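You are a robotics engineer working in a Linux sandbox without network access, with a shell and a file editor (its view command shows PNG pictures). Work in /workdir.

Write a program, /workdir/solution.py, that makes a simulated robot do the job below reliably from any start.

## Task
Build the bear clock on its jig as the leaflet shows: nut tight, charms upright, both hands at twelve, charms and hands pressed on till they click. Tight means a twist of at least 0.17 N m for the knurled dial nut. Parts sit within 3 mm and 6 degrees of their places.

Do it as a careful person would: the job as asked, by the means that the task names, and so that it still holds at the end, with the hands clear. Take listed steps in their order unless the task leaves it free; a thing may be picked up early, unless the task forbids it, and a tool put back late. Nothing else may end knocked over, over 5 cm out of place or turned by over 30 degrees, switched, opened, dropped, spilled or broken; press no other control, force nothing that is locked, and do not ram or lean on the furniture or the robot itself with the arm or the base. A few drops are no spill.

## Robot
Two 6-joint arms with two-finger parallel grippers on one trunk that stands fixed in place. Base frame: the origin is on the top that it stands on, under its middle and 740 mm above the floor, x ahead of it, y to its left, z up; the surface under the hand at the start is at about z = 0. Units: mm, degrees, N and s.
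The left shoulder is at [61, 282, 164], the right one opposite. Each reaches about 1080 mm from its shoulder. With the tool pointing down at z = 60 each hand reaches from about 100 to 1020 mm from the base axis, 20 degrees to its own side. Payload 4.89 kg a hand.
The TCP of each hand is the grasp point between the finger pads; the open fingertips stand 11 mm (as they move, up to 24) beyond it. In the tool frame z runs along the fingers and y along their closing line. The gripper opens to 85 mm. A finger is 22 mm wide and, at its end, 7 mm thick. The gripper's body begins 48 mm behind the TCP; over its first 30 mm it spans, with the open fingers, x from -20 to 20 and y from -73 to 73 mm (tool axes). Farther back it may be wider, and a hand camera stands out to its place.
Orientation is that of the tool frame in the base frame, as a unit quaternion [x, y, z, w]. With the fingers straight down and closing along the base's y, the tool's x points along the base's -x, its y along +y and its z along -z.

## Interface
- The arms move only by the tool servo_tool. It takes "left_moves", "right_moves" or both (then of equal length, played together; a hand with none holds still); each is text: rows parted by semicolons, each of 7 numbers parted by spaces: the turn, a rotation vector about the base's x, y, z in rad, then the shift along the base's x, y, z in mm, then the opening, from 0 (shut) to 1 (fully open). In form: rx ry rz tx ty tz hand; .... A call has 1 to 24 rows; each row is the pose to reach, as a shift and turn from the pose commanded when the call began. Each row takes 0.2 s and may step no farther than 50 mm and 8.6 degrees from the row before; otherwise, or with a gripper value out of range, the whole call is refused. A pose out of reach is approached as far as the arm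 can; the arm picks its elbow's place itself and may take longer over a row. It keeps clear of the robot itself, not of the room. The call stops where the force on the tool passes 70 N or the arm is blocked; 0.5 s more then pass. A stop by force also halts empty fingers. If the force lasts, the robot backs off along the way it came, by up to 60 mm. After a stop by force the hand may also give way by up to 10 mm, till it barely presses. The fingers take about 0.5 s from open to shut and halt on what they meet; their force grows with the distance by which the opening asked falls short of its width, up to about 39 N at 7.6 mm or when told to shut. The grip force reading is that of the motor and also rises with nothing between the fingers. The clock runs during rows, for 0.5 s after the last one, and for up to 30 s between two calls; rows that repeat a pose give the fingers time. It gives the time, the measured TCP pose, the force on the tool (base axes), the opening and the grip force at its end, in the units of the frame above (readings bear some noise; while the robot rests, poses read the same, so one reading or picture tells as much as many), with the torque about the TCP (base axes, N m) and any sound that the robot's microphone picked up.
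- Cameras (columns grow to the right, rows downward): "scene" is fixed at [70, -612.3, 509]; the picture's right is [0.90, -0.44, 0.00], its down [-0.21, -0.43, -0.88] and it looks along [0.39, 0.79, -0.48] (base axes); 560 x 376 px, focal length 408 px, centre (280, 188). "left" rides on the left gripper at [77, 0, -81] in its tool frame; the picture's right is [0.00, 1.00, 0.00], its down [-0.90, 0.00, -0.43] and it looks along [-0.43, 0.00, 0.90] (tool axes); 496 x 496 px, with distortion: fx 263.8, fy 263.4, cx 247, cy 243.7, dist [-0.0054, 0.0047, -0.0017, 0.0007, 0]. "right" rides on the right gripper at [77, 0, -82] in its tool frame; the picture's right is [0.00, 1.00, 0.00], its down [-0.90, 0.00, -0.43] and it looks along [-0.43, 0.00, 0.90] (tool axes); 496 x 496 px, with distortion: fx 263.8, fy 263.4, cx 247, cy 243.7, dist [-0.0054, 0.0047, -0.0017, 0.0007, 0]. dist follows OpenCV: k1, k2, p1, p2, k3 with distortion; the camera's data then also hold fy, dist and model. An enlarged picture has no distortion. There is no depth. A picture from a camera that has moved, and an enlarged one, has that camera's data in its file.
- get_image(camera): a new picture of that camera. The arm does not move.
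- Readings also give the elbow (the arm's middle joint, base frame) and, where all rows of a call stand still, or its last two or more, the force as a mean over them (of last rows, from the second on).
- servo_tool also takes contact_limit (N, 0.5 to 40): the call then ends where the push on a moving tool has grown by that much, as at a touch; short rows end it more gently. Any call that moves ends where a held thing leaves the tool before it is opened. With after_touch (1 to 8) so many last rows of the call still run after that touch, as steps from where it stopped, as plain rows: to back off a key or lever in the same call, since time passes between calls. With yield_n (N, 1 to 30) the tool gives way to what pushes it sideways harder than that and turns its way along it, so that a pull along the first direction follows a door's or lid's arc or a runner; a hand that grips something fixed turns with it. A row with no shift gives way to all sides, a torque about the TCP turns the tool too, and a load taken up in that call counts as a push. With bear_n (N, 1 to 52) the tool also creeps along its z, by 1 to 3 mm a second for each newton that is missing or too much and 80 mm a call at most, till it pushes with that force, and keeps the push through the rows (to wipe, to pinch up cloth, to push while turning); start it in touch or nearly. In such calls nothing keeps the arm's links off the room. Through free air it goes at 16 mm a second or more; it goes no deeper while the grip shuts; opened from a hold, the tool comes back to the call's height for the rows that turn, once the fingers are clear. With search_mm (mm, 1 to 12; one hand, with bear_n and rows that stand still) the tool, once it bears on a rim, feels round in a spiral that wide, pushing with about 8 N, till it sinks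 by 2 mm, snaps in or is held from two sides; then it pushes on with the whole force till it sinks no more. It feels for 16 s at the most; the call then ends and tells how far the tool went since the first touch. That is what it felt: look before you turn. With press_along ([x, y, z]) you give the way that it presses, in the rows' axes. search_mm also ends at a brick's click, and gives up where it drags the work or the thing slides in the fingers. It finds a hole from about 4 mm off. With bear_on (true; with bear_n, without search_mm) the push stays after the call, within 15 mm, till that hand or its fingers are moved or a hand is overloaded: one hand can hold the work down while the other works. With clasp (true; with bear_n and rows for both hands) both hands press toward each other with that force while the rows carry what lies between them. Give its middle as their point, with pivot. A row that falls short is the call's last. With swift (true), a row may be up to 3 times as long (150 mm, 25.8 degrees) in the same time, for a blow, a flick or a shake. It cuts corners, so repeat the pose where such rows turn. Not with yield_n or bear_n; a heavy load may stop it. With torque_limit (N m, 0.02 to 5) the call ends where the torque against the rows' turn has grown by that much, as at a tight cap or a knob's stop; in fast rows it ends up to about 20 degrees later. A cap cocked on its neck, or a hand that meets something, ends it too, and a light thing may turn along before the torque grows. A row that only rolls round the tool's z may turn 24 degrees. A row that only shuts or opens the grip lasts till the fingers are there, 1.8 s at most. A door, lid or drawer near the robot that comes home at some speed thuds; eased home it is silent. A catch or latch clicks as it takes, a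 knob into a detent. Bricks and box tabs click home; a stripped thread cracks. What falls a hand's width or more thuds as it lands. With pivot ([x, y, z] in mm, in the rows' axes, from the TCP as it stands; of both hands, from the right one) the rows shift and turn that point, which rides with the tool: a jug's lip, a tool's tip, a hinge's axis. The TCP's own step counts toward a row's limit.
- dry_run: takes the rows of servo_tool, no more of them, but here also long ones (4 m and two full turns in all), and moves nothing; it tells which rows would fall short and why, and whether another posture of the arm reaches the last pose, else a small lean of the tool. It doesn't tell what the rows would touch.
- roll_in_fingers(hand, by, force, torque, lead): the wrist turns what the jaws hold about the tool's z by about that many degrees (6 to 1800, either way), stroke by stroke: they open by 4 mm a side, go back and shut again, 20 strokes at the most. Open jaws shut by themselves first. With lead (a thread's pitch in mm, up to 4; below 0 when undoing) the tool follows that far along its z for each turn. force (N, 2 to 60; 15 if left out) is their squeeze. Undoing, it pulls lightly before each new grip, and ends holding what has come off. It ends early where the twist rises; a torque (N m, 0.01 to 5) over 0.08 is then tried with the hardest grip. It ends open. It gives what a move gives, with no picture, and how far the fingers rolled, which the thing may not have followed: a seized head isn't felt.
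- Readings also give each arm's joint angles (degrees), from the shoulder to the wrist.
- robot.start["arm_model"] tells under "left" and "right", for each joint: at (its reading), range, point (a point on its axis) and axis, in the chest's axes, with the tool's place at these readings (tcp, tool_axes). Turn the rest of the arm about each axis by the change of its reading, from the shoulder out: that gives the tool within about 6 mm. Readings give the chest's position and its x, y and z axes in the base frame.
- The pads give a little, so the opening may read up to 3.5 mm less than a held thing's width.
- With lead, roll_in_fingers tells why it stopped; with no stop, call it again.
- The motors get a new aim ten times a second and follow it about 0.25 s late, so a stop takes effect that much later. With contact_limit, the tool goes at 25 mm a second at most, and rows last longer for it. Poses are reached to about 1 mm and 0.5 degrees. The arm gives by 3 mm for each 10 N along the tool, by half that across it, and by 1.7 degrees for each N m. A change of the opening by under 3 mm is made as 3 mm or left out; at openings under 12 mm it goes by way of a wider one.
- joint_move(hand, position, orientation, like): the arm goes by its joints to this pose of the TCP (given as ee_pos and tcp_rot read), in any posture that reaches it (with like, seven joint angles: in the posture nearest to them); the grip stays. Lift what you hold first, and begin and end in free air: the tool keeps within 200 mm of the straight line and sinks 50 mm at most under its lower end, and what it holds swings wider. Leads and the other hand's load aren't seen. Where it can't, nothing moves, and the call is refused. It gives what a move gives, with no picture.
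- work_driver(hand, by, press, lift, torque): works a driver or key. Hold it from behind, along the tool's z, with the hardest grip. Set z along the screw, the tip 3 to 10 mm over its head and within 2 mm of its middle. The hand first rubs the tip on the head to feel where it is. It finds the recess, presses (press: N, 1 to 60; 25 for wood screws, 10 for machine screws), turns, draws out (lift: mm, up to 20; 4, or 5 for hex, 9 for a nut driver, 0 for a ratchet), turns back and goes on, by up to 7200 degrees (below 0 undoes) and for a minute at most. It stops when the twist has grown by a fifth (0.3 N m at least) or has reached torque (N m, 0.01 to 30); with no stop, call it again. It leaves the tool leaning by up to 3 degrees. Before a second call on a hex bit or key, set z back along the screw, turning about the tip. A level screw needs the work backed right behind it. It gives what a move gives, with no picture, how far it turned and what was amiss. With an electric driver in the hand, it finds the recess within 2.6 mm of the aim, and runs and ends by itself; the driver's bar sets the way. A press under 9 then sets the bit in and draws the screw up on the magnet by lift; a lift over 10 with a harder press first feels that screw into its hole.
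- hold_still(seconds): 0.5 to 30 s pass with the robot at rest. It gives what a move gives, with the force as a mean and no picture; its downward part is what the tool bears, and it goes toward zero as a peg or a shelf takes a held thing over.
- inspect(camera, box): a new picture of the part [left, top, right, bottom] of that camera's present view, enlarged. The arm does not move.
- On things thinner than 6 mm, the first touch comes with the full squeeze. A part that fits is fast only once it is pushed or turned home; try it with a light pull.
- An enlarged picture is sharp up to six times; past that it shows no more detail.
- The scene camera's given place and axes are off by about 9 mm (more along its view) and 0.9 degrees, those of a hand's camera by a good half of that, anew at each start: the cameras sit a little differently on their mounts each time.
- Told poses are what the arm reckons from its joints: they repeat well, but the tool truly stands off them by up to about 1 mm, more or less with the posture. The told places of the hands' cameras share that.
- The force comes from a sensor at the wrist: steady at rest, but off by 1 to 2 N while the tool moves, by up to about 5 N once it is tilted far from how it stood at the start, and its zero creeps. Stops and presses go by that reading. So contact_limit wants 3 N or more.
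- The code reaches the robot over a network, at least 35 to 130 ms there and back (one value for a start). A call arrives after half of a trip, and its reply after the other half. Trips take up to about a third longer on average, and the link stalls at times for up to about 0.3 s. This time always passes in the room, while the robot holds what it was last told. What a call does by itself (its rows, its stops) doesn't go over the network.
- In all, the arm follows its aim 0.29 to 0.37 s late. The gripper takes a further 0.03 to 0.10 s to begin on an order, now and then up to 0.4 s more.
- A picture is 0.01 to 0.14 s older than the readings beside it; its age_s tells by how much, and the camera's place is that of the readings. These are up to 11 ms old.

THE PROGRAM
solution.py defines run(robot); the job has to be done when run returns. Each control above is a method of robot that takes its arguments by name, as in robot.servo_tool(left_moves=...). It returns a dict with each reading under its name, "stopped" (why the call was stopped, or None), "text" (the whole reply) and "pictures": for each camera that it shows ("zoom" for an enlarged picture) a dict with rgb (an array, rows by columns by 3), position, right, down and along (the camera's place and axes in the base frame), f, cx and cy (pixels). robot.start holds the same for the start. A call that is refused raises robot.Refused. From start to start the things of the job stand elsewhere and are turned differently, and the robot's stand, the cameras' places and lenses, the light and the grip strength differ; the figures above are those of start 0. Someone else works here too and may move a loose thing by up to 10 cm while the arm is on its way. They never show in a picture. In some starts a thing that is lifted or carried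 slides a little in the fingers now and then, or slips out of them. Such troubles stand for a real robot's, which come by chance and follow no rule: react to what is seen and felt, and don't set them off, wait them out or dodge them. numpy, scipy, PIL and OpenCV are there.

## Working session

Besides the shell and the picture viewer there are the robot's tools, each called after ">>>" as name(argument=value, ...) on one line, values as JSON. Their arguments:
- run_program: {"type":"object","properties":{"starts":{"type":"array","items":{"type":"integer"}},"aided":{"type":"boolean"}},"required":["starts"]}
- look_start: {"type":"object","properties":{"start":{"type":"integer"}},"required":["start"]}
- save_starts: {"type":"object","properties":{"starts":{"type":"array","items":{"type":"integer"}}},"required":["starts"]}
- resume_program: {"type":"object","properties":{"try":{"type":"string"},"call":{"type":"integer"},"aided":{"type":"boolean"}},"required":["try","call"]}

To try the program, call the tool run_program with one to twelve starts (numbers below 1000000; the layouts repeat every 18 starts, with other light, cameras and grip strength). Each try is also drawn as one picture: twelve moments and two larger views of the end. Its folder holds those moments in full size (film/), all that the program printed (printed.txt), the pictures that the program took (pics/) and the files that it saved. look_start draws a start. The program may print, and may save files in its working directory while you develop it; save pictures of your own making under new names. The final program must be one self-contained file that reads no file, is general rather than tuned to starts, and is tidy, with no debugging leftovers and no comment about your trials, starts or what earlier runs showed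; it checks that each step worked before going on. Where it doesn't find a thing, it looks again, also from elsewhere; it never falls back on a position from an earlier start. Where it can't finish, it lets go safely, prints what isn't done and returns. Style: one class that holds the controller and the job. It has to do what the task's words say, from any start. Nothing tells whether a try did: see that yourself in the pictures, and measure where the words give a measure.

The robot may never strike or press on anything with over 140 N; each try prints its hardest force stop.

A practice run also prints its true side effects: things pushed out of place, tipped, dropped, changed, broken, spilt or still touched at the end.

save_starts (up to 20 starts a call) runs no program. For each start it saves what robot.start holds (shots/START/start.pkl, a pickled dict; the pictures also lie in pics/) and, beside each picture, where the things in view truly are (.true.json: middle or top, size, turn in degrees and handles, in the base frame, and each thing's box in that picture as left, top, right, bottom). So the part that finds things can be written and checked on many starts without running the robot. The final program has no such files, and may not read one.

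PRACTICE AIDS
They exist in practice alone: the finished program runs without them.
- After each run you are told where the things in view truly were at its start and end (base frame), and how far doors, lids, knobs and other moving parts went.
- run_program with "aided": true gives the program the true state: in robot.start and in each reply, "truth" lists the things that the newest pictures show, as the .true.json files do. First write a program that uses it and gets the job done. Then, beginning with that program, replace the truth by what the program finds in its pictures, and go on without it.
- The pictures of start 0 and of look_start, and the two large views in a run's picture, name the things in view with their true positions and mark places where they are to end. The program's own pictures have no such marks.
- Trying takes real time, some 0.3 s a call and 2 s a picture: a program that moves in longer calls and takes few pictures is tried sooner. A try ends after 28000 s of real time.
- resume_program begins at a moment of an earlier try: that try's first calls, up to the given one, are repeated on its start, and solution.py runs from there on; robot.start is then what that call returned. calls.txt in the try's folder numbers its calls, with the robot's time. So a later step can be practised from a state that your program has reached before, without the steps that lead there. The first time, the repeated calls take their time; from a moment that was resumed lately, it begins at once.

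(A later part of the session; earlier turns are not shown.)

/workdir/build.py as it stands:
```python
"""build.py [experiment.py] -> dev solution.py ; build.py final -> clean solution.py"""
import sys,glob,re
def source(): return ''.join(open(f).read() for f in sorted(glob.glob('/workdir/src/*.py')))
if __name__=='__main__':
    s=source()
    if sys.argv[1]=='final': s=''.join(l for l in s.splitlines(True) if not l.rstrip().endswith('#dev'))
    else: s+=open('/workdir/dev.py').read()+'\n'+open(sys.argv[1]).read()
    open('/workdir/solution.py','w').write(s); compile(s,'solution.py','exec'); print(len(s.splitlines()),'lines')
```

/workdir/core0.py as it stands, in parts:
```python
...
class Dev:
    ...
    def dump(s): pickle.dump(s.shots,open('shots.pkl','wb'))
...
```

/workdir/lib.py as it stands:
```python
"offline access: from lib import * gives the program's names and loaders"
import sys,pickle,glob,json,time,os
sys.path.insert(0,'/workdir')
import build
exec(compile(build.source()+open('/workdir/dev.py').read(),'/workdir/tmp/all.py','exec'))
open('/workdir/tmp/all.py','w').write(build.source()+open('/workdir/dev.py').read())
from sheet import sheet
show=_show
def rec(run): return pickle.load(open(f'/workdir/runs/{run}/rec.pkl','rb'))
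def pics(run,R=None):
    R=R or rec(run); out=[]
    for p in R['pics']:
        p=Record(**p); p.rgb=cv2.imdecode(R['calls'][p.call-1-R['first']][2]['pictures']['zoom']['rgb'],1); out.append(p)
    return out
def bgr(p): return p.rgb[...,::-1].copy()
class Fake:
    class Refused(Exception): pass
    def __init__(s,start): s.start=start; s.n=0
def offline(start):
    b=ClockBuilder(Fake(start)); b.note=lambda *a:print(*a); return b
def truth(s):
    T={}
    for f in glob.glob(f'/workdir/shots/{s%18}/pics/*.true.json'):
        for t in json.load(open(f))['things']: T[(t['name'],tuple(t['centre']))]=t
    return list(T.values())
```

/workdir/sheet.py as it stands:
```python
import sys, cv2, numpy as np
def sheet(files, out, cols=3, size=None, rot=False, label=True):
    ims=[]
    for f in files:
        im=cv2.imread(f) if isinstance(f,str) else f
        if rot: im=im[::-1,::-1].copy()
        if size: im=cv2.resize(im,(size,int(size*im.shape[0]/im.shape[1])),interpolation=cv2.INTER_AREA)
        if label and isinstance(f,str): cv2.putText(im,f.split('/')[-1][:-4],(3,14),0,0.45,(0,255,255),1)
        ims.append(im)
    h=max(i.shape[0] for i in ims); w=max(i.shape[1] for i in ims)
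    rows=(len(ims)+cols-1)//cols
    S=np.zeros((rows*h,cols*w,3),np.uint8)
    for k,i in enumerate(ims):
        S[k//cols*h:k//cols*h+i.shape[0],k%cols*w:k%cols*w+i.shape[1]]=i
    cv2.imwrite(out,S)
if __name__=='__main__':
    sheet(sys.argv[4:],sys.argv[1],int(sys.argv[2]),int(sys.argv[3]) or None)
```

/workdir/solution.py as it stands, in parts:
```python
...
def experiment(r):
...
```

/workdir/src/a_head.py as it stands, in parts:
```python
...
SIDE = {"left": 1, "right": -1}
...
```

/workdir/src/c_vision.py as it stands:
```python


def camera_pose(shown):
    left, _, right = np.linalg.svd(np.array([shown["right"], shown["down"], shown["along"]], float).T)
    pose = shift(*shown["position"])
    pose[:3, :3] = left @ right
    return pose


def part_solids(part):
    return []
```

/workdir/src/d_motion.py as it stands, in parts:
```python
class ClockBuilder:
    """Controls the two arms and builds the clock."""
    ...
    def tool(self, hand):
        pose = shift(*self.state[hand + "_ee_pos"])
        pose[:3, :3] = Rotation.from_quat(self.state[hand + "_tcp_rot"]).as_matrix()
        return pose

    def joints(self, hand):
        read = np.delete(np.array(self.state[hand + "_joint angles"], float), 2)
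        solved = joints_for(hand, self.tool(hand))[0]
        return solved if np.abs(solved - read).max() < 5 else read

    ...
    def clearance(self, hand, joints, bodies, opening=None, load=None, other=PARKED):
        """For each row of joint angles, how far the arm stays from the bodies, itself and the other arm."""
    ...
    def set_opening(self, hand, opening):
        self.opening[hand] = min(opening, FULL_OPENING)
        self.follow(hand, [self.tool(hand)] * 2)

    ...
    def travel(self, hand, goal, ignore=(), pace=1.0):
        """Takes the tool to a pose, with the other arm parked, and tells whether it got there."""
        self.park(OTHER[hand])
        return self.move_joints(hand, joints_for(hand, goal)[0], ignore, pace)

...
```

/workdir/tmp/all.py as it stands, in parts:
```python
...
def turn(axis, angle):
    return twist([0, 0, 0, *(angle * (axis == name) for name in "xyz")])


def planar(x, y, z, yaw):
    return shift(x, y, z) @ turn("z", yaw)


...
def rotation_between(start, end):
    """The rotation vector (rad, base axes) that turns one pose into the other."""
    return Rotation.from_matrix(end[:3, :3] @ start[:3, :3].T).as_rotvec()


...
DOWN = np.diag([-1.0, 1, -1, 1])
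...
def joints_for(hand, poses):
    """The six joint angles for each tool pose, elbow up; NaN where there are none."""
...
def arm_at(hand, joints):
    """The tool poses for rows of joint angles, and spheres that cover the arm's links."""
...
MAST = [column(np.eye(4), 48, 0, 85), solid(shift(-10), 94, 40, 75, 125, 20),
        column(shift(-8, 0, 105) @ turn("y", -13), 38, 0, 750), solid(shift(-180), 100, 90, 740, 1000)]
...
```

>>> run_program(starts=[0,1,2,3,5,6,7,8,11,14,15,17], aided=true)

```text
start 0: the program ran to its end; ended at 70 s after 37 calls; force stops 0; side effects: none; picture: runs/016_start0/film.png
truly, at the start (base frame, mm): clock movement middle [503.0, 72.0, 27.0], turned -174.0 degrees; bear dial middle [260.0, 584.0, 65.0], turned -55.0 degrees; knurled dial nut middle [498.0, -43.0, 5.0], turned 157.0 degrees; pegged bear middle [317.0, 94.0, 10.0], turned 116.0 degrees; pegged bear middle [265.0, 8.0, 16.0], turned -95.0 degrees; pegged bear middle [255.0, -47.0, 16.0], turned -107.0 degrees; pegged bear middle [245.0, -102.0, 16.0], turned -94.0 degrees; pegged heart middle [173.0, -59.0, 9.0], turned -31.0 degrees; pegged heart middle [546.0, 238.0, 9.0], turned 2.0 degrees; pegged heart middle [508.0, 159.0, 9.0], turned 92.0 degrees; pegged heart middle [140.0, 166.0, 9.0], turned -167.0 degrees; pegged star middle [274.0, -219.0, 9.0], turned -91.0 degrees; pegged star middle [436.0, 261.0, 9.0], turned 62.0 degrees; pegged star middle [178.0, 59.0, 9.0], turned 38.0 degrees; pegged star middle [324.0, -203.0, 9.0], turned -162.0 degrees; hour hand middle [641.0, -63.0, 5.0], turned -159.0 degrees
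truly, at the end (base frame, mm): clock movement middle [503.0, 72.0, 27.0], turned -174.0 degrees; bear dial middle [260.0, 584.0, 65.0], turned -55.0 degrees; knurled dial nut middle [498.0, -43.0, 5.0], turned 157.0 degrees; pegged bear middle [317.0, 94.0, 10.0], turned 116.0 degrees; pegged bear middle [265.0, 8.0, 16.0], turned -95.0 degrees; pegged bear middle [255.0, -47.0, 16.0], turned -107.0 degrees; pegged bear middle [245.0, -102.0, 16.0], turned -94.0 degrees; pegged heart middle [173.0, -59.0, 9.0], turned -31.0 degrees; pegged heart middle [546.0, 238.0, 9.0], turned 2.0 degrees; pegged heart middle [508.0, 159.0, 9.0], turned 92.0 degrees; pegged heart middle [140.0, 166.0, 9.0], turned -167.0 degrees; pegged star middle [274.0, -219.0, 9.0], turned -91.0 degrees; pegged star middle [436.0, 261.0, 9.0], turned 62.0 degrees; pegged star middle [178.0, 59.0, 9.0], turned 38.0 degrees; pegged star middle [324.0, -203.0, 9.0], turned -162.0 degrees; hour hand middle [641.0, -63.0, 5.0], turned -159.0 degrees
cpu 1 s

start 1: the program ran to its end; ended at 66 s after 37 calls; force stops 0; side effects: none; picture: runs/016_start1/film.png
truly, at the start (base frame, mm): clock movement middle [576.0, -38.0, 27.0], turned -69.0 degrees; bear dial middle [269.0, 533.0, 65.0], turned -85.0 degrees; knurled dial nut middle [460.0, 188.0, 5.0], turned 64.0 degrees; pegged bear middle [298.0, 128.0, 9.0], turned -156.0 degrees; pegged bear middle [230.0, 13.0, 16.0], turned -85.0 degrees; pegged bear middle [230.0, -43.0, 16.0], turned -97.0 degrees; pegged bear middle [230.0, -99.0, 16.0], turned -84.0 degrees; pegged heart middle [552.0, 273.0, 9.0], turned -31.0 degrees; pegged heart middle [75.0, 112.0, 9.0], turned 131.0 degrees; pegged heart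 middle [159.0, -27.0, 9.0], turned -61.0 degrees; pegged heart middle [118.0, 27.0, 9.0], turned 173.0 degrees; pegged star middle [292.0, -186.0, 9.0], turned 87.0 degrees; pegged star middle [340.0, -213.0, 9.0], turned 97.0 degrees; pegged star middle [488.0, 270.0, 9.0], turned -9.0 degrees; pegged star middle [427.0, 135.0, 9.0], turned -115.0 degrees; hour hand middle [476.0, 27.0, 5.0], turned 43.0 degrees
truly, at the end (base frame, mm): clock movement middle [576.0, -38.0, 27.0], turned -69.0 degrees; bear dial middle [269.0, 533.0, 65.0], turned -85.0 degrees; knurled dial nut middle [460.0, 188.0, 5.0], turned 64.0 degrees; pegged bear middle [298.0, 128.0, 9.0], turned -156.0 degrees; pegged bear middle [230.0, 13.0, 16.0], turned -85.0 degrees; pegged bear middle [230.0, -43.0, 16.0], turned -97.0 degrees; pegged bear middle [230.0, -99.0, 16.0], turned -84.0 degrees; pegged heart middle [552.0, 273.0, 9.0], turned -31.0 degrees; pegged heart middle [75.0, 112.0, 9.0], turned 131.0 degrees; pegged heart middle [159.0, -27.0, 9.0], turned -61.0 degrees; pegged heart middle [118.0, 27.0, 9.0], turned 173.0 degrees; pegged star middle [292.0, -186.0, 9.0], turned 87.0 degrees; pegged star middle [340.0, -213.0, 9.0], turned 97.0 degrees; pegged star middle [488.0, 270.0, 9.0], turned -9.0 degrees; pegged star middle [427.0, 135.0, 9.0], turned -115.0 degrees; hour hand middle [476.0, 27.0, 5.0], turned 43.0 degrees
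cpu 1 s

start 2: the program ran to its end; ended at 81 s after 39 calls; force stops 0; side effects: none; picture: runs/016_start2/film.png
truly, at the start (base frame, mm): clock movement middle [440.0, 178.0, 27.0], turned 161.0 degrees; bear dial middle [340.0, 636.0, 65.0], turned -106.0 degrees; knurled dial nut middle [529.0, 44.0, 5.0], turned -115.0 degrees; pegged bear middle [284.0, 206.0, 10.0], turned -86.0 degrees; pegged bear middle [230.0, 113.0, 16.0], turned -85.0 degrees; pegged bear middle [230.0, 57.0, 16.0], turned -97.0 degrees; pegged bear middle [251.0, -76.0, 9.0], turned 1.0 degrees; pegged heart middle [262.0, 513.0, 9.0], turned 84.0 degrees; pegged heart middle [452.0, 283.0, 9.0], turned -77.0 degrees; pegged heart middle [541.0, -42.0, 9.0], turned 8.0 degrees; pegged heart middle [526.0, 97.0, 9.0], turned -2.0 degrees; pegged star middle [177.0, 254.0, 9.0], turned -95.0 degrees; pegged star middle [120.0, 118.0, 9.0], turned 90.0 degrees; pegged star middle [459.0, 91.0, 9.0], turned -9.0 degrees; pegged star middle [563.0, 158.0, 9.0], turned 2.0 degrees; hour hand middle [463.0, 29.0, 5.0], turned -69.0 degrees
truly, at the end (base frame, mm): clock movement middle [440.0, 178.0, 27.0], turned 161.0 degrees; bear dial middle [340.0, 636.0, 65.0], turned -106.0 degrees; knurled dial nut middle [529.0, 44.0, 5.0], turned -115.0 degrees; pegged bear middle [284.0, 206.0, 10.0], turned -86.0 degrees; pegged bear middle [230.0, 113.0, 16.0], turned -85.0 degrees; pegged bear middle [230.0, 57.0, 16.0], turned -97.0 degrees; pegged bear middle [251.0, -76.0, 9.0], turned 1.0 degrees; pegged heart middle [262.0, 513.0, 9.0], turned 84.0 degrees; pegged heart middle [452.0, 283.0, 9.0], turned -77.0 degrees; pegged heart middle [541.0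, -42.0, 9.0], turned 8.0 degrees; pegged heart middle [526.0, 97.0, 9.0], turned -2.0 degrees; pegged star middle [177.0, 254.0, 9.0], turned -95.0 degrees; pegged star middle [120.0, 118.0, 9.0], turned 90.0 degrees; pegged star middle [459.0, 91.0, 9.0], turned -9.0 degrees; pegged star middle [563.0, 158.0, 9.0], turned 2.0 degrees; hour hand middle [463.0, 29.0, 5.0], turned -69.0 degrees
cpu 1 s

start 3: the program ran to its end; ended at 67 s after 38 calls; force stops 0; side effects: none; picture: runs/016_start3/film.png
truly, at the start (base frame, mm): clock movement middle [582.0, -278.0, 27.0], turned 148.0 degrees; bear dial middle [496.0, 447.0, 5.0], turned 141.0 degrees; knurled dial nut middle [433.0, -30.0, 5.0], turned -98.0 degrees; pegged bear middle [96.0, 96.0, 9.0], turned -20.0 degrees; pegged bear middle [233.0, -104.0, 16.0], turned -84.0 degrees; pegged bear middle [235.0, -160.0, 16.0], turned -95.0 degrees; pegged bear middle [240.0, -253.0, 10.0], turned -4.0 degrees; pegged heart middle [93.0, -37.0, 9.0], turned -152.0 degrees; pegged heart middle [426.0, 148.0, 8.0], turned 31.0 degrees; pegged heart middle [500.0, 217.0, 9.0], turned -42.0 degrees; pegged heart middle [322.0, -259.0, 9.0], turned -142.0 degrees; pegged star middle [469.0, 50.0, 9.0], turned -84.0 degrees; pegged star middle [555.0, -68.0, 9.0], turned -32.0 degrees; pegged star middle [127.0, -124.0, 9.0], turned 130.0 degrees; pegged star middle [265.0, -6.0, 8.0], turned 36.0 degrees; hour hand middle [490.0, -53.0, 5.0], turned 38.0 degrees
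truly, at the end (base frame, mm): clock movement middle [582.0, -278.0, 27.0], turned 148.0 degrees; bear dial middle [496.0, 447.0, 5.0], turned 141.0 degrees; knurled dial nut middle [433.0, -30.0, 5.0], turned -98.0 degrees; pegged bear middle [96.0, 96.0, 9.0], turned -20.0 degrees; pegged bear middle [233.0, -104.0, 16.0], turned -84.0 degrees; pegged bear middle [235.0, -160.0, 16.0], turned -95.0 degrees; pegged bear middle [240.0, -253.0, 10.0], turned -4.0 degrees; pegged heart middle [93.0, -37.0, 9.0], turned -152.0 degrees; pegged heart middle [426.0, 148.0, 8.0], turned 31.0 degrees; pegged heart middle [500.0, 217.0, 9.0], turned -42.0 degrees; pegged heart middle [322.0, -259.0, 9.0], turned -142.0 degrees; pegged star middle [469.0, 50.0, 9.0], turned -84.0 degrees; pegged star middle [555.0, -68.0, 9.0], turned -32.0 degrees; pegged star middle [127.0, -124.0, 9.0], turned 130.0 degrees; pegged star middle [265.0, -6.0, 8.0], turned 36.0 degrees; hour hand middle [490.0, -53.0, 5.0], turned 38.0 degrees
cpu 1 s

start 5: the program ran to its end; ended at 71 s after 38 calls; force stops 0; side effects: none; picture: runs/016_start5/film.png
truly, at the start (base frame, mm): clock movement middle [476.0, 118.0, 27.0], turned 98.0 degrees; bear dial middle [382.0, 505.0, 65.0], turned -89.0 degrees; knurled dial nut middle [399.0, 107.0, 5.0], turned 174.0 degrees; pegged bear middle [180.0, 7.0, 16.0], turned -97.0 degrees; pegged bear middle [101.0, -66.0, 9.0], turned 74.0 degrees; pegged heart middle [381.0, 250.0, 8.0], turned 22.0 degrees; pegged heart middle [406.0, 190.0, 9.0], turned -177.0 degrees; pegged heart middle [374.0, 60.0, 9.0], turned -3.0 degrees; pegged star middle [227.0, 490.0, 9.0], turned 73.0 degrees; pegged star middle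 [396.0, 369.0, 9.0], turned 11.0 degrees; pegged star middle [74.0, -121.0, 9.0], turned -153.0 degrees; pegged star middle [59.0, 232.0, 9.0], turned -22.0 degrees; hour hand middle [378.0, -22.0, 5.0], turned -81.0 degrees; minute hand middle [547.0, -61.0, 6.0], turned -142.0 degrees; wooden block middle [384.0, 505.0, 30.0], turned -89.0 degrees; thumb nut middle [385.0, -230.0, 7.0], turned -90.0 degrees
truly, at the end (base frame, mm): clock movement middle [476.0, 118.0, 27.0], turned 98.0 degrees; bear dial middle [382.0, 505.0, 65.0], turned -89.0 degrees; knurled dial nut middle [399.0, 107.0, 5.0], turned 174.0 degrees; pegged bear middle [141.0, 95.0, 9.0], turned 94.0 degrees; pegged bear middle [180.0, 7.0, 16.0], turned -97.0 degrees; pegged bear middle [101.0, -66.0, 9.0], turned 74.0 degrees; pegged heart middle [274.0, -150.0, 9.0], turned 94.0 degrees; pegged heart middle [381.0, 250.0, 8.0], turned 22.0 degrees; pegged heart middle [406.0, 190.0, 9.0], turned -177.0 degrees; pegged heart middle [374.0, 60.0, 9.0], turned -3.0 degrees; pegged star middle [227.0, 490.0, 9.0], turned 73.0 degrees; pegged star middle [396.0, 369.0, 9.0], turned 11.0 degrees; pegged star middle [74.0, -121.0, 9.0], turned -153.0 degrees; pegged star middle [59.0, 232.0, 9.0], turned -22.0 degrees; hour hand middle [378.0, -22.0, 5.0], turned -81.0 degrees; minute hand middle [547.0, -61.0, 6.0], turned -142.0 degrees
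cpu 2 s

start 6: the program ran to its end; ended at 81 s after 40 calls; force stops 0; side effects: none; picture: runs/016_start6/film.png
truly, at the start (base frame, mm): clock movement middle [449.0, 711.0, 27.0], turned -132.0 degrees; bear dial middle [320.0, 1053.0, 65.0], turned -80.0 degrees; knurled dial nut middle [425.0, 622.0, 5.0], turned -57.0 degrees; pegged bear middle [156.0, 676.0, 9.0], turned 30.0 degrees; pegged bear middle [89.0, 581.0, 9.0], turned -19.0 degrees; pegged bear middle [141.0, 509.0, 10.0], turned -149.0 degrees; pegged bear middle [193.0, 404.0, 9.0], turned -73.0 degrees; pegged heart middle [534.0, 485.0, 9.0], turned -2.0 degrees; pegged heart middle [414.0, 525.0, 9.0], turned 158.0 degrees; pegged heart middle [481.0, 439.0, 9.0], turned 150.0 degrees; pegged heart middle [281.0, 337.0, 9.0], turned -79.0 degrees; pegged star middle [432.0, 834.0, 9.0], turned -108.0 degrees; pegged star middle [429.0, 341.0, 9.0], turned -53.0 degrees; pegged star middle [354.0, 561.0, 9.0], turned -65.0 degrees; pegged star middle [368.0, 656.0, 9.0], turned 94.0 degrees; hour hand middle [507.0, 527.0, 5.0], turned -77.0 degrees
truly, at the end (base frame, mm): clock movement middle [449.0, 711.0, 27.0], turned -132.0 degrees; bear dial middle [320.0, 1053.0, 65.0], turned -80.0 degrees; knurled dial nut middle [425.0, 622.0, 5.0], turned -57.0 degrees; pegged bear middle [156.0, 676.0, 9.0], turned 30.0 degrees; pegged bear middle [89.0, 581.0, 9.0], turned -19.0 degrees; pegged bear middle [141.0, 509.0, 10.0], turned -149.0 degrees; pegged bear middle [193.0, 404.0, 9.0], turned -73.0 degrees; pegged heart middle [534.0, 485.0, 9.0], turned -2.0 degrees; pegged heart middle [414.0, 525.0, 9.0], turned 158.0 degrees; pegged heart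 middle [481.0, 439.0, 9.0], turned 150.0 degrees; pegged heart middle [281.0, 337.0, 9.0], turned -79.0 degrees; pegged star middle [432.0, 834.0, 9.0], turned -108.0 degrees; pegged star middle [429.0, 341.0, 9.0], turned -53.0 degrees; pegged star middle [354.0, 561.0, 9.0], turned -65.0 degrees; pegged star middle [368.0, 656.0, 9.0], turned 94.0 degrees; hour hand middle [507.0, 527.0, 5.0], turned -77.0 degrees
cpu 2 s

start 7: the program ran to its end; ended at 81 s after 42 calls; force stops 0; side effects: none; picture: runs/016_start7/film.png
truly, at the start (base frame, mm): clock movement middle [270.0, 241.0, 27.0], turned -91.0 degrees; bear dial middle [149.0, 1027.0, 65.0], turned -65.0 degrees; knurled dial nut middle [411.0, 532.0, 5.0], turned 64.0 degrees; pegged bear middle [83.0, 670.0, 9.0], turned -35.0 degrees; pegged bear middle [180.0, 407.0, 16.0], turned -97.0 degrees; pegged bear middle [180.0, 351.0, 16.0], turned -84.0 degrees; pegged heart middle [169.0, 275.0, 9.0], turned 20.0 degrees; pegged heart middle [487.0, 475.0, 9.0], turned -86.0 degrees; pegged star middle [351.0, 545.0, 9.0], turned -159.0 degrees; pegged star middle [433.0, 622.0, 9.0], turned -102.0 degrees; minute hand middle [499.0, 330.0, 6.0], turned 132.0 degrees; leaflet middle [649.0, -160.0, 133.0], turned -90.0 degrees; wooden block middle [150.0, 1028.0, 30.0], turned -65.0 degrees; crank middle [363.0, -341.0, 10.0], turned 0.0 degrees
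truly, at the end (base frame, mm): clock movement middle [270.0, 241.0, 27.0], turned -91.0 degrees; bear dial middle [149.0, 1027.0, 65.0], turned -65.0 degrees; knurled dial nut middle [411.0, 532.0, 5.0], turned 64.0 degrees; pegged bear middle [83.0, 670.0, 9.0], turned -35.0 degrees; pegged bear middle [180.0, 463.0, 16.0], turned -85.0 degrees; pegged bear middle [180.0, 407.0, 16.0], turned -97.0 degrees; pegged bear middle [180.0, 351.0, 16.0], turned -84.0 degrees; pegged heart middle [169.0, 275.0, 9.0], turned 20.0 degrees; pegged heart middle [487.0, 475.0, 9.0], turned -86.0 degrees; pegged star middle [459.0, 426.0, 8.0], turned -27.0 degrees; pegged star middle [351.0, 545.0, 9.0], turned -159.0 degrees; pegged star middle [438.0, 679.0, 9.0], turned 80.0 degrees; pegged star middle [433.0, 622.0, 9.0], turned -102.0 degrees; hour hand middle [470.0, 417.0, 5.0], turned -48.0 degrees; minute hand middle [499.0, 330.0, 6.0], turned 132.0 degrees
cpu 2 s

start 8: the program ran to its end; ended at 69 s after 37 calls; force stops 0; side effects: none; picture: runs/016_start8/film.png
truly, at the start (base frame, mm): clock movement middle [450.0, 169.0, 27.0], turned -87.0 degrees; bear dial middle [277.0, 615.0, 46.0], turned -83.0 degrees; knurled dial nut middle [476.0, 82.0, 5.0], turned -106.0 degrees; pegged bear middle [170.0, 197.0, 9.0], turned -14.0 degrees; pegged bear middle [113.0, 176.0, 9.0], turned 142.0 degrees; pegged bear middle [97.0, 103.0, 9.0], turned 42.0 degrees; pegged bear middle [153.0, -24.0, 9.0], turned -13.0 degrees; pegged heart middle [302.0, 237.0, 8.0], turned 37.0 degrees; pegged heart middle [435.0, 329.0, 9.0], turned 2.0 degrees; pegged heart middle [86.0, -42.0, 9.0], turned -85.0 degrees; pegged heart middle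 [421.0, 78.0, 9.0], turned -19.0 degrees; pegged star middle [540.0, 139.0, 9.0], turned 94.0 degrees; pegged star middle [537.0, 33.0, 9.0], turned 122.0 degrees; pegged star middle [500.0, 312.0, 9.0], turned -151.0 degrees; pegged star middle [359.0, 217.0, 9.0], turned 47.0 degrees; hour hand middle [451.0, 23.0, 5.0], turned -79.0 degrees
truly, at the end (base frame, mm): clock movement middle [450.0, 169.0, 27.0], turned -87.0 degrees; bear dial middle [277.0, 615.0, 46.0], turned -83.0 degrees; knurled dial nut middle [476.0, 82.0, 5.0], turned -106.0 degrees; pegged bear middle [170.0, 197.0, 9.0], turned -14.0 degrees; pegged bear middle [113.0, 176.0, 9.0], turned 142.0 degrees; pegged bear middle [97.0, 103.0, 9.0], turned 42.0 degrees; pegged bear middle [153.0, -24.0, 9.0], turned -13.0 degrees; pegged heart middle [302.0, 237.0, 8.0], turned 37.0 degrees; pegged heart middle [435.0, 329.0, 9.0], turned 2.0 degrees; pegged heart middle [86.0, -42.0, 9.0], turned -85.0 degrees; pegged heart middle [421.0, 78.0, 9.0], turned -19.0 degrees; pegged star middle [540.0, 139.0, 9.0], turned 94.0 degrees; pegged star middle [537.0, 33.0, 9.0], turned 122.0 degrees; pegged star middle [500.0, 312.0, 9.0], turned -151.0 degrees; pegged star middle [359.0, 217.0, 9.0], turned 47.0 degrees; hour hand middle [451.0, 23.0, 5.0], turned -79.0 degrees
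cpu 1 s

start 11: the program ran to its end; ended at 80 s after 39 calls; force stops 0; side effects: none; picture: runs/016_start11/film.png
truly, at the start (base frame, mm): clock movement middle [517.0, 313.0, 27.0], turned -115.0 degrees; bear dial middle [391.0, 641.0, 65.0], turned -101.0 degrees; knurled dial nut middle [477.0, 93.0, 5.0], turned 119.0 degrees; pegged bear middle [310.0, 233.0, 10.0], turned -32.0 degrees; pegged bear middle [228.0, 171.0, 16.0], turned 35.0 degrees; pegged bear middle [118.0, 89.0, 9.0], turned -87.0 degrees; pegged bear middle [44.0, 109.0, 9.0], turned 124.0 degrees; pegged heart middle [474.0, 143.0, 9.0], turned -100.0 degrees; pegged heart middle [83.0, 212.0, 9.0], turned -51.0 degrees; pegged heart middle [527.0, 45.0, 9.0], turned -1.0 degrees; pegged heart middle [285.0, 114.0, 16.0], turned 163.0 degrees; pegged star middle [433.0, 342.0, 9.0], turned 38.0 degrees; pegged star middle [418.0, 172.0, 9.0], turned 128.0 degrees; pegged star middle [174.0, -95.0, 9.0], turned 93.0 degrees; pegged star middle [405.0, 97.0, 9.0], turned 107.0 degrees; hour hand middle [462.0, 17.0, 5.0], turned -78.0 degrees
truly, at the end (base frame, mm): clock movement middle [517.0, 313.0, 27.0], turned -115.0 degrees; bear dial middle [391.0, 641.0, 65.0], turned -101.0 degrees; knurled dial nut middle [477.0, 93.0, 5.0], turned 119.0 degrees; pegged bear middle [310.0, 233.0, 10.0], turned -32.0 degrees; pegged bear middle [228.0, 171.0, 16.0], turned 35.0 degrees; pegged bear middle [118.0, 89.0, 9.0], turned -87.0 degrees; pegged bear middle [44.0, 109.0, 9.0], turned 124.0 degrees; pegged heart middle [474.0, 143.0, 9.0], turned -100.0 degrees; pegged heart middle [83.0, 212.0, 9.0], turned -51.0 degrees; pegged heart middle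 [527.0, 45.0, 9.0], turned -1.0 degrees; pegged heart middle [285.0, 114.0, 16.0], turned 163.0 degrees; pegged star middle [433.0, 342.0, 9.0], turned 38.0 degrees; pegged star middle [418.0, 172.0, 9.0], turned 128.0 degrees; pegged star middle [174.0, -95.0, 9.0], turned 93.0 degrees; pegged star middle [405.0, 97.0, 9.0], turned 107.0 degrees; hour hand middle [462.0, 17.0, 5.0], turned -78.0 degrees
cpu 1 s

start 14: the program ran to its end; ended at 66 s after 37 calls; force stops 0; side effects: none; picture: runs/016_start14/film.png
truly, at the start (base frame, mm): clock movement middle [568.0, -173.0, 27.0], turned -172.0 degrees; bear dial middle [268.0, 540.0, 65.0], turned -114.0 degrees; knurled dial nut middle [537.0, 56.0, 5.0], turned -95.0 degrees; pegged bear middle [80.0, 185.0, 9.0], turned 124.0 degrees; pegged bear middle [139.0, 133.0, 9.0], turned 100.0 degrees; pegged bear middle [230.0, -43.0, 16.0], turned -97.0 degrees; pegged bear middle [147.0, -118.0, 9.0], turned -114.0 degrees; pegged heart middle [253.0, 139.0, 9.0], turned 106.0 degrees; pegged heart middle [373.0, -191.0, 9.0], turned -60.0 degrees; pegged heart middle [179.0, -204.0, 9.0], turned 51.0 degrees; pegged heart middle [466.0, 88.0, 9.0], turned -178.0 degrees; pegged star middle [272.0, -139.0, 9.0], turned -109.0 degrees; pegged star middle [482.0, 220.0, 9.0], turned 55.0 degrees; pegged star middle [413.0, 81.0, 9.0], turned 70.0 degrees; pegged star middle [131.0, -8.0, 9.0], turned 93.0 degrees; hour hand middle [554.0, -48.0, 5.0], turned -91.0 degrees
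truly, at the end (base frame, mm): clock movement middle [568.0, -173.0, 27.0], turned -172.0 degrees; bear dial middle [268.0, 540.0, 65.0], turned -114.0 degrees; knurled dial nut middle [537.0, 56.0, 5.0], turned -95.0 degrees; pegged bear middle [80.0, 185.0, 9.0], turned 124.0 degrees; pegged bear middle [139.0, 133.0, 9.0], turned 100.0 degrees; pegged bear middle [230.0, -43.0, 16.0], turned -97.0 degrees; pegged bear middle [147.0, -118.0, 9.0], turned -114.0 degrees; pegged heart middle [253.0, 139.0, 9.0], turned 106.0 degrees; pegged heart middle [373.0, -191.0, 9.0], turned -60.0 degrees; pegged heart middle [179.0, -204.0, 9.0], turned 51.0 degrees; pegged heart middle [466.0, 88.0, 9.0], turned -178.0 degrees; pegged star middle [272.0, -139.0, 9.0], turned -109.0 degrees; pegged star middle [482.0, 220.0, 9.0], turned 55.0 degrees; pegged star middle [413.0, 81.0, 9.0], turned 70.0 degrees; pegged star middle [131.0, -8.0, 9.0], turned 93.0 degrees; hour hand middle [554.0, -48.0, 5.0], turned -91.0 degrees
cpu 1 s

start 15: the program ran to its end; ended at 71 s after 38 calls; force stops 0; side effects: none; picture: runs/016_start15/film.png
truly, at the start (base frame, mm): clock movement middle [453.0, 411.0, 27.0], turned -16.0 degrees; bear dial middle [212.0, 562.0, 65.0], turned -107.0 degrees; knurled dial nut middle [416.0, 151.0, 5.0], turned -62.0 degrees; pegged bear middle [78.0, 211.0, 9.0], turned -81.0 degrees; pegged bear middle [180.0, 63.0, 16.0], turned -85.0 degrees; pegged bear middle [180.0, 7.0, 16.0], turned -97.0 degrees; pegged bear middle [163.0, -124.0, 9.0], turned 24.0 degrees; pegged heart middle [91.0, 46.0, 9.0], turned 179.0 degrees; pegged heart middle [237.0, 177.0, 9.0], turned 58.0 degrees; pegged heart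 middle [423.0, 286.0, 9.0], turned -23.0 degrees; pegged heart middle [25.0, 208.0, 9.0], turned 91.0 degrees; pegged star middle [309.0, -139.0, 9.0], turned -12.0 degrees; pegged star middle [380.0, 85.0, 9.0], turned -83.0 degrees; pegged star middle [536.0, 103.0, 9.0], turned 105.0 degrees; pegged star middle [434.0, 97.0, 9.0], turned -85.0 degrees; hour hand middle [483.0, 6.0, 5.0], turned -82.0 degrees
truly, at the end (base frame, mm): clock movement middle [453.0, 411.0, 27.0], turned -16.0 degrees; bear dial middle [212.0, 562.0, 65.0], turned -107.0 degrees; knurled dial nut middle [416.0, 151.0, 5.0], turned -62.0 degrees; pegged bear middle [78.0, 211.0, 9.0], turned -81.0 degrees; pegged bear middle [180.0, 63.0, 16.0], turned -85.0 degrees; pegged bear middle [180.0, 7.0, 16.0], turned -97.0 degrees; pegged bear middle [163.0, -124.0, 9.0], turned 24.0 degrees; pegged heart middle [91.0, 46.0, 9.0], turned 179.0 degrees; pegged heart middle [237.0, 177.0, 9.0], turned 58.0 degrees; pegged heart middle [423.0, 286.0, 9.0], turned -23.0 degrees; pegged heart middle [25.0, 208.0, 9.0], turned 91.0 degrees; pegged star middle [309.0, -139.0, 9.0], turned -12.0 degrees; pegged star middle [380.0, 85.0, 9.0], turned -83.0 degrees; pegged star middle [536.0, 103.0, 9.0], turned 105.0 degrees; pegged star middle [434.0, 97.0, 9.0], turned -85.0 degrees; hour hand middle [483.0, 6.0, 5.0], turned -82.0 degrees
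cpu 1 s

start 17: the program ran to its end; ended at 68 s after 37 calls; force stops 0; side effects: none; picture: runs/016_start17/film.png
truly, at the start (base frame, mm): clock movement middle [480.0, 359.0, 27.0], turned -103.0 degrees; bear dial middle [306.0, 594.0, 65.0], turned -124.0 degrees; knurled dial nut middle [521.0, 132.0, 5.0], turned -49.0 degrees; pegged bear middle [340.0, 228.0, 9.0], turned 57.0 degrees; pegged bear middle [230.0, 113.0, 16.0], turned -85.0 degrees; pegged bear middle [102.0, 213.0, 9.0], turned -107.0 degrees; pegged bear middle [230.0, 1.0, 16.0], turned -84.0 degrees; pegged heart middle [554.0, -19.0, 9.0], turned -100.0 degrees; pegged heart middle [284.0, 113.0, 16.0], turned -84.0 degrees; pegged heart middle [185.0, 334.0, 10.0], turned 36.0 degrees; pegged heart middle [261.0, 204.0, 10.0], turned 75.0 degrees; pegged star middle [273.0, -84.0, 9.0], turned -63.0 degrees; pegged star middle [431.0, 257.0, 12.0], turned -25.0 degrees; pegged star middle [514.0, 46.0, 9.0], turned -9.0 degrees; pegged star middle [115.0, 138.0, 9.0], turned -145.0 degrees; hour hand middle [436.0, 127.0, 5.0], turned -116.0 degrees
truly, at the end (base frame, mm): clock movement middle [480.0, 359.0, 27.0], turned -103.0 degrees; bear dial middle [306.0, 594.0, 65.0], turned -124.0 degrees; knurled dial nut middle [521.0, 132.0, 5.0], turned -49.0 degrees; pegged bear middle [340.0, 228.0, 9.0], turned 57.0 degrees; pegged bear middle [230.0, 113.0, 16.0], turned -85.0 degrees; pegged bear middle [102.0, 213.0, 9.0], turned -107.0 degrees; pegged bear middle [230.0, 1.0, 16.0], turned -84.0 degrees; pegged heart middle [554.0, -19.0, 9.0], turned -100.0 degrees; pegged heart middle [284.0, 113.0, 16.0], turned -84.0 degrees; pegged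 heart middle [185.0, 334.0, 10.0], turned 36.0 degrees; pegged heart middle [261.0, 204.0, 10.0], turned 75.0 degrees; pegged star middle [273.0, -84.0, 9.0], turned -63.0 degrees; pegged star middle [431.0, 257.0, 12.0], turned -25.0 degrees; pegged star middle [514.0, 46.0, 9.0], turned -9.0 degrees; pegged star middle [115.0, 138.0, 9.0], turned -145.0 degrees; hour hand middle [436.0, 127.0, 5.0], turned -116.0 degrees
cpu 1 s
```

```bash
cd /workdir; grep -l -E "FAILED|no route|None" runs/016*/log.txt; grep -h -E "FAILED|no route|None" runs/016*/log.txt | cut -c1-300 | head; python3 - <<'E'
from lib import *
ims=[]
for s in (0,6,11,15):
    P=pics(f'016_start{s}'); ims+=[bgr(p) for p in P[:7]]
sheet(ims,'tmp/a.png',7,280)
E
```

```text
runs/016_start11/log.txt
runs/016_start2/log.txt
  20   31.3 MOVE FAILED left None 2.43 6.77 t: [-0.707, 0.707, 0.001, 0.0]
  20   34.5 MOVE FAILED left None 2.74 8.6 [-0.707, 0.707, 0.0, -0.002]
```

View /workdir/tmp/a.png

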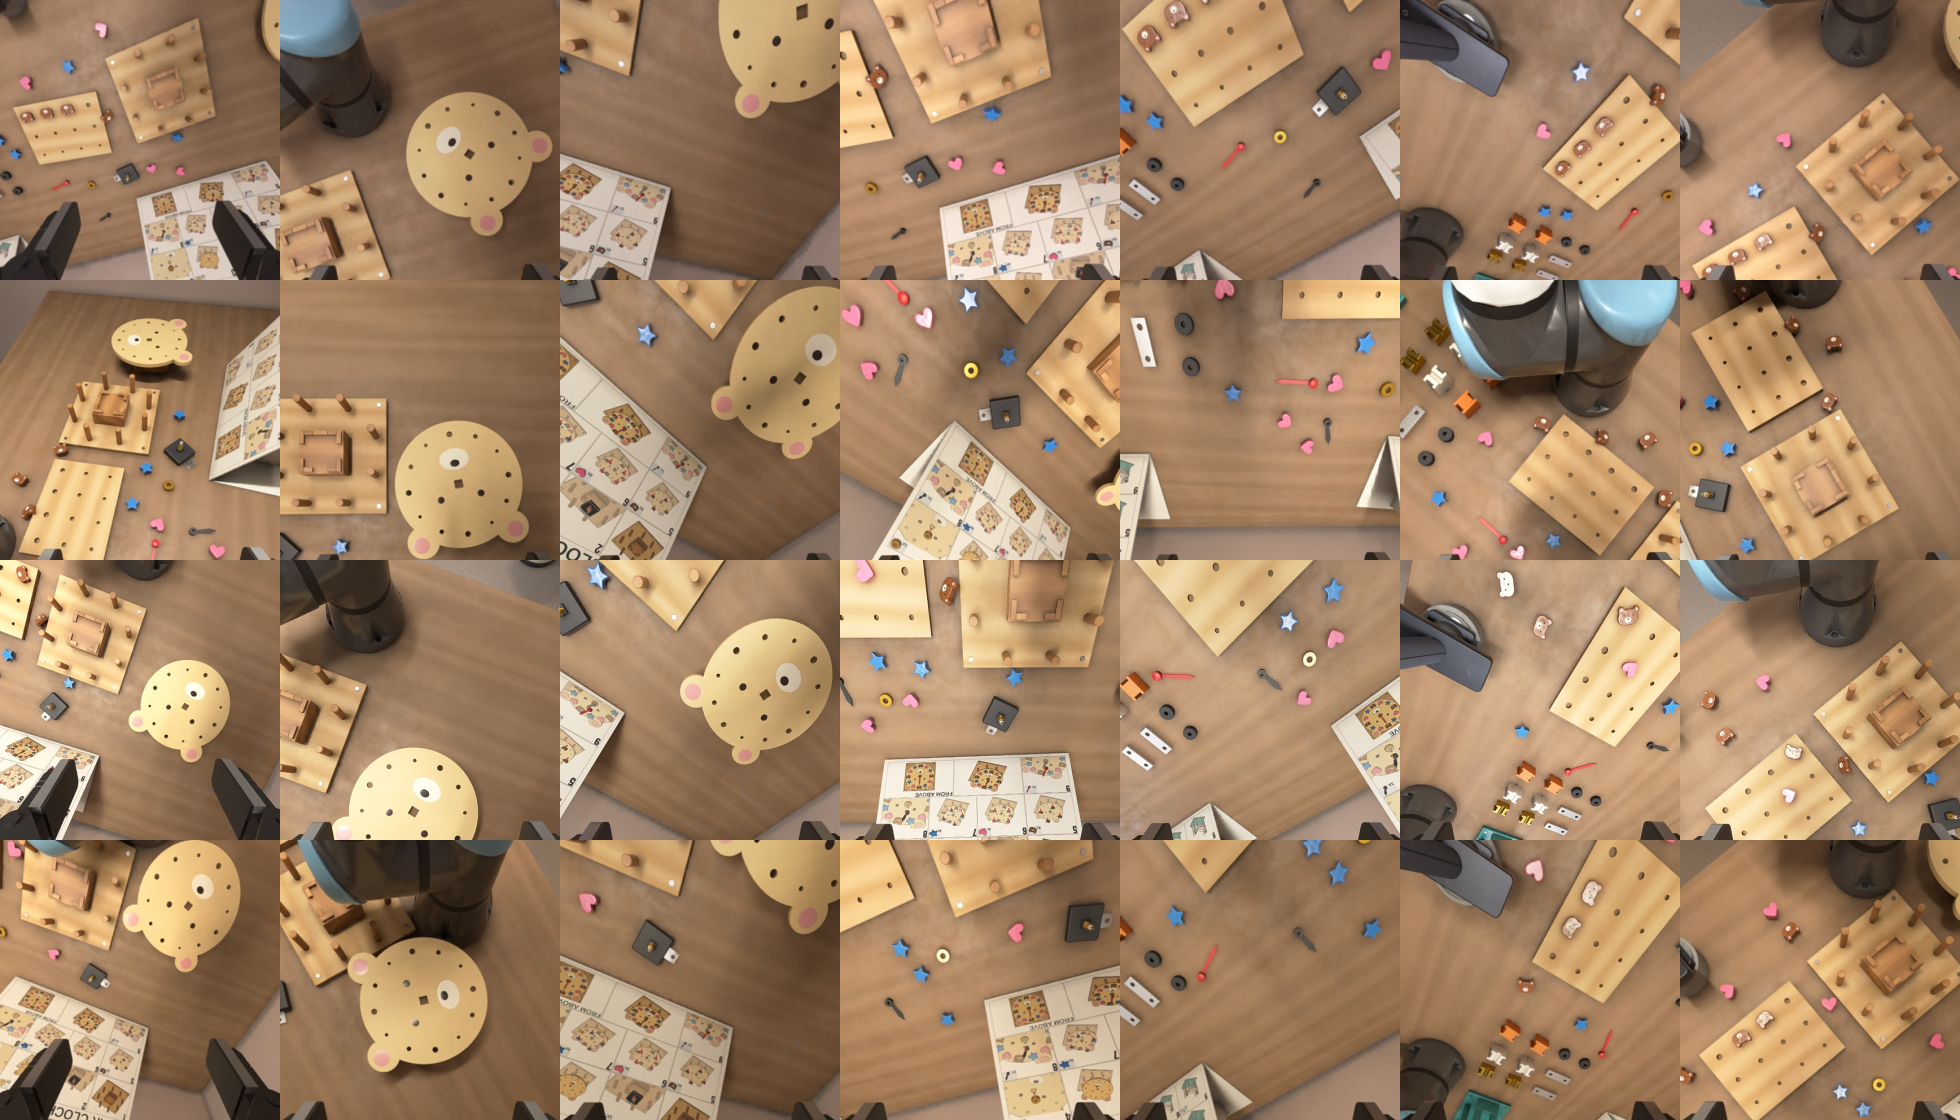

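```bash
cd /workdir
python3 - <<'E'
from lib import *
for s in (2,11):
    R=rec(f'016_start{s}'); n,k,rep=R['calls'][19]
    print(n,rep['left_joint angles'],R['calls'][17][2].get('left_joint angles'),[l for l in rep['text'].split('\n') if not l.startswith(('left_','right_','chest'))])
for s in (0,1,2,3,5,6,7,8,11,14,15,17):
    P=pics(f'016_start{s}'); o=[]
    for h in SIDE:
        L=np.concatenate([np.log(p.rgb[::4,::4].reshape(-1,3)+4.) for p in P if p.hand==h]); ab=np.c_[L[:,0]-L[:,1],L[:,1]-L[:,2]]
        m=np.array([.27,.27])
        for r in(.2,.12,.08,.05,.05): m=ab[np.linalg.norm(ab-m,axis=1)<r].mean(0)
        o.append(m)
    print(s,*o)
E
```

```text
servo_tool [-59.1, -46.2, 0.0, 132.7, 67.0, 77.6, -134.0] [-10.7, -15.6, 0.0, 121.1, 90.3, 92.8, -10.0] ['clock: 34.5', "left hand out of reach, approached as far as the arm can: row 13 (row 13: the arm would meet the robot's body; short by 3.0 mm and 9.0 degrees)", "left joints allow a turn about the tool's z of: [0.0, 0.0]"]
servo_tool [-61.0, -45.9, 0.0, 132.8, 66.8, 77.4, -137.5] [-11.6, -15.8, 0.0, 121.2, 90.0, 93.2, -11.2] ['clock: 31.3', "left hand out of reach, approached as far as the arm can: row 13 (row 13: the arm would meet the robot's body; short by 2.0 mm and 7.0 degrees)", "left joints allow a turn about the tool's z of: [0.0, 0.0]"]
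0 [0.25 0.26] [0.26 0.28]
1 [0.23 0.27] [0.2  0.28]
2 [0.25 0.3 ] [0.23 0.29]
3 [0.25 0.25] [0.23 0.26]
5 [0.24 0.32] [0.27 0.39]
6 [0.25 0.29] [0.24 0.25]
7 [0.22 0.26] [0.2  0.29]
8 [0.25 0.26] [0.24 0.25]
11 [0.23 0.27] [0.21 0.24]
14 [0.26 0.29] [0.23 0.27]
15 [0.27 0.33] [0.24 0.3 ]
17 [0.24 0.24] [0.17 0.19]
```

```bash
cd /workdir; cat > e_dry.py <<'E'
def experiment(r):
    b=ClockBuilder(r); rng=np.random.default_rng(1); out=[]
    for h in SIDE:
        b.travel(h,planar(400,200*SIDE[h],350,0)@DOWN); b.set_opening(h,40)
        q0=b.joints(h); T0=b.tool(h); bodies=MAST; n=0
        while n<260:
            T=planar(rng.uniform(0,450),rng.uniform(-300,750)*SIDE[h],rng.uniform(30,250),rng.uniform(-180,180))@turn('y',rng.normal(0,22))@turn('x',rng.normal(0,8))@DOWN
            q=joints_for(h,T)[0]
            c=b.clearance(h,q,bodies)[0]
            if not -25<c<30: continue
            Q=np.linspace(q0,q,25)[1:]; C=b.clearance(h,Q,bodies)
            if C[:-5].min()<15: continue
            rows=[[*rotation_between(T0,p),*(p-T0)[:3,3],40/85] for p in arm_at(h,Q)[0]]
            try: rep=r.r.dry_run(**{h+'_moves':';'.join(' '.join('%.5f'%x for x in row) for row in rows)})
            except r.Refused as e: continue
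            out.append((h,Q,C,rep['text'])); n+=1
    _pk.dump(out,open('dry.pkl','wb'))
E
python3 build.py e_dry.py
```

```text
509 lines
```

>>> run_program(starts=[1], aided=true)

```text
start 1: the program ran to its end; ended at 71 s after 526 calls; force stops 0; side effects: none; picture: runs/017_start1/film.png
truly, at the start (base frame, mm): clock movement middle [576.0, -38.0, 27.0], turned -69.0 degrees; bear dial middle [269.0, 533.0, 65.0], turned -85.0 degrees; knurled dial nut middle [460.0, 188.0, 5.0], turned 64.0 degrees; pegged bear middle [298.0, 128.0, 9.0], turned -156.0 degrees; pegged bear middle [230.0, 13.0, 16.0], turned -85.0 degrees; pegged bear middle [230.0, -43.0, 16.0], turned -97.0 degrees; pegged bear middle [230.0, -99.0, 16.0], turned -84.0 degrees; pegged heart middle [552.0, 273.0, 9.0], turned -31.0 degrees; pegged heart middle [75.0, 112.0, 9.0], turned 131.0 degrees; pegged heart middle [159.0, -27.0, 9.0], turned -61.0 degrees; pegged heart middle [118.0, 27.0, 9.0], turned 173.0 degrees; pegged star middle [292.0, -186.0, 9.0], turned 87.0 degrees; pegged star middle [340.0, -213.0, 9.0], turned 97.0 degrees; pegged star middle [488.0, 270.0, 9.0], turned -9.0 degrees; pegged star middle [427.0, 135.0, 9.0], turned -115.0 degrees; hour hand middle [476.0, 27.0, 5.0], turned 43.0 degrees
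truly, at the end (base frame, mm): clock movement middle [576.0, -38.0, 27.0], turned -69.0 degrees; bear dial middle [269.0, 533.0, 65.0], turned -85.0 degrees; knurled dial nut middle [460.0, 188.0, 5.0], turned 64.0 degrees; pegged bear middle [298.0, 128.0, 9.0], turned -156.0 degrees; pegged bear middle [230.0, 13.0, 16.0], turned -85.0 degrees; pegged bear middle [230.0, -43.0, 16.0], turned -97.0 degrees; pegged bear middle [230.0, -99.0, 16.0], turned -84.0 degrees; pegged heart middle [552.0, 273.0, 9.0], turned -31.0 degrees; pegged heart middle [75.0, 112.0, 9.0], turned 131.0 degrees; pegged heart middle [159.0, -27.0, 9.0], turned -61.0 degrees; pegged heart middle [118.0, 27.0, 9.0], turned 173.0 degrees; pegged star middle [292.0, -186.0, 9.0], turned 87.0 degrees; pegged star middle [340.0, -213.0, 9.0], turned 97.0 degrees; pegged star middle [488.0, 270.0, 9.0], turned -9.0 degrees; pegged star middle [427.0, 135.0, 9.0], turned -115.0 degrees; hour hand middle [476.0, 27.0, 5.0], turned 43.0 degrees
cpu 10 s
```

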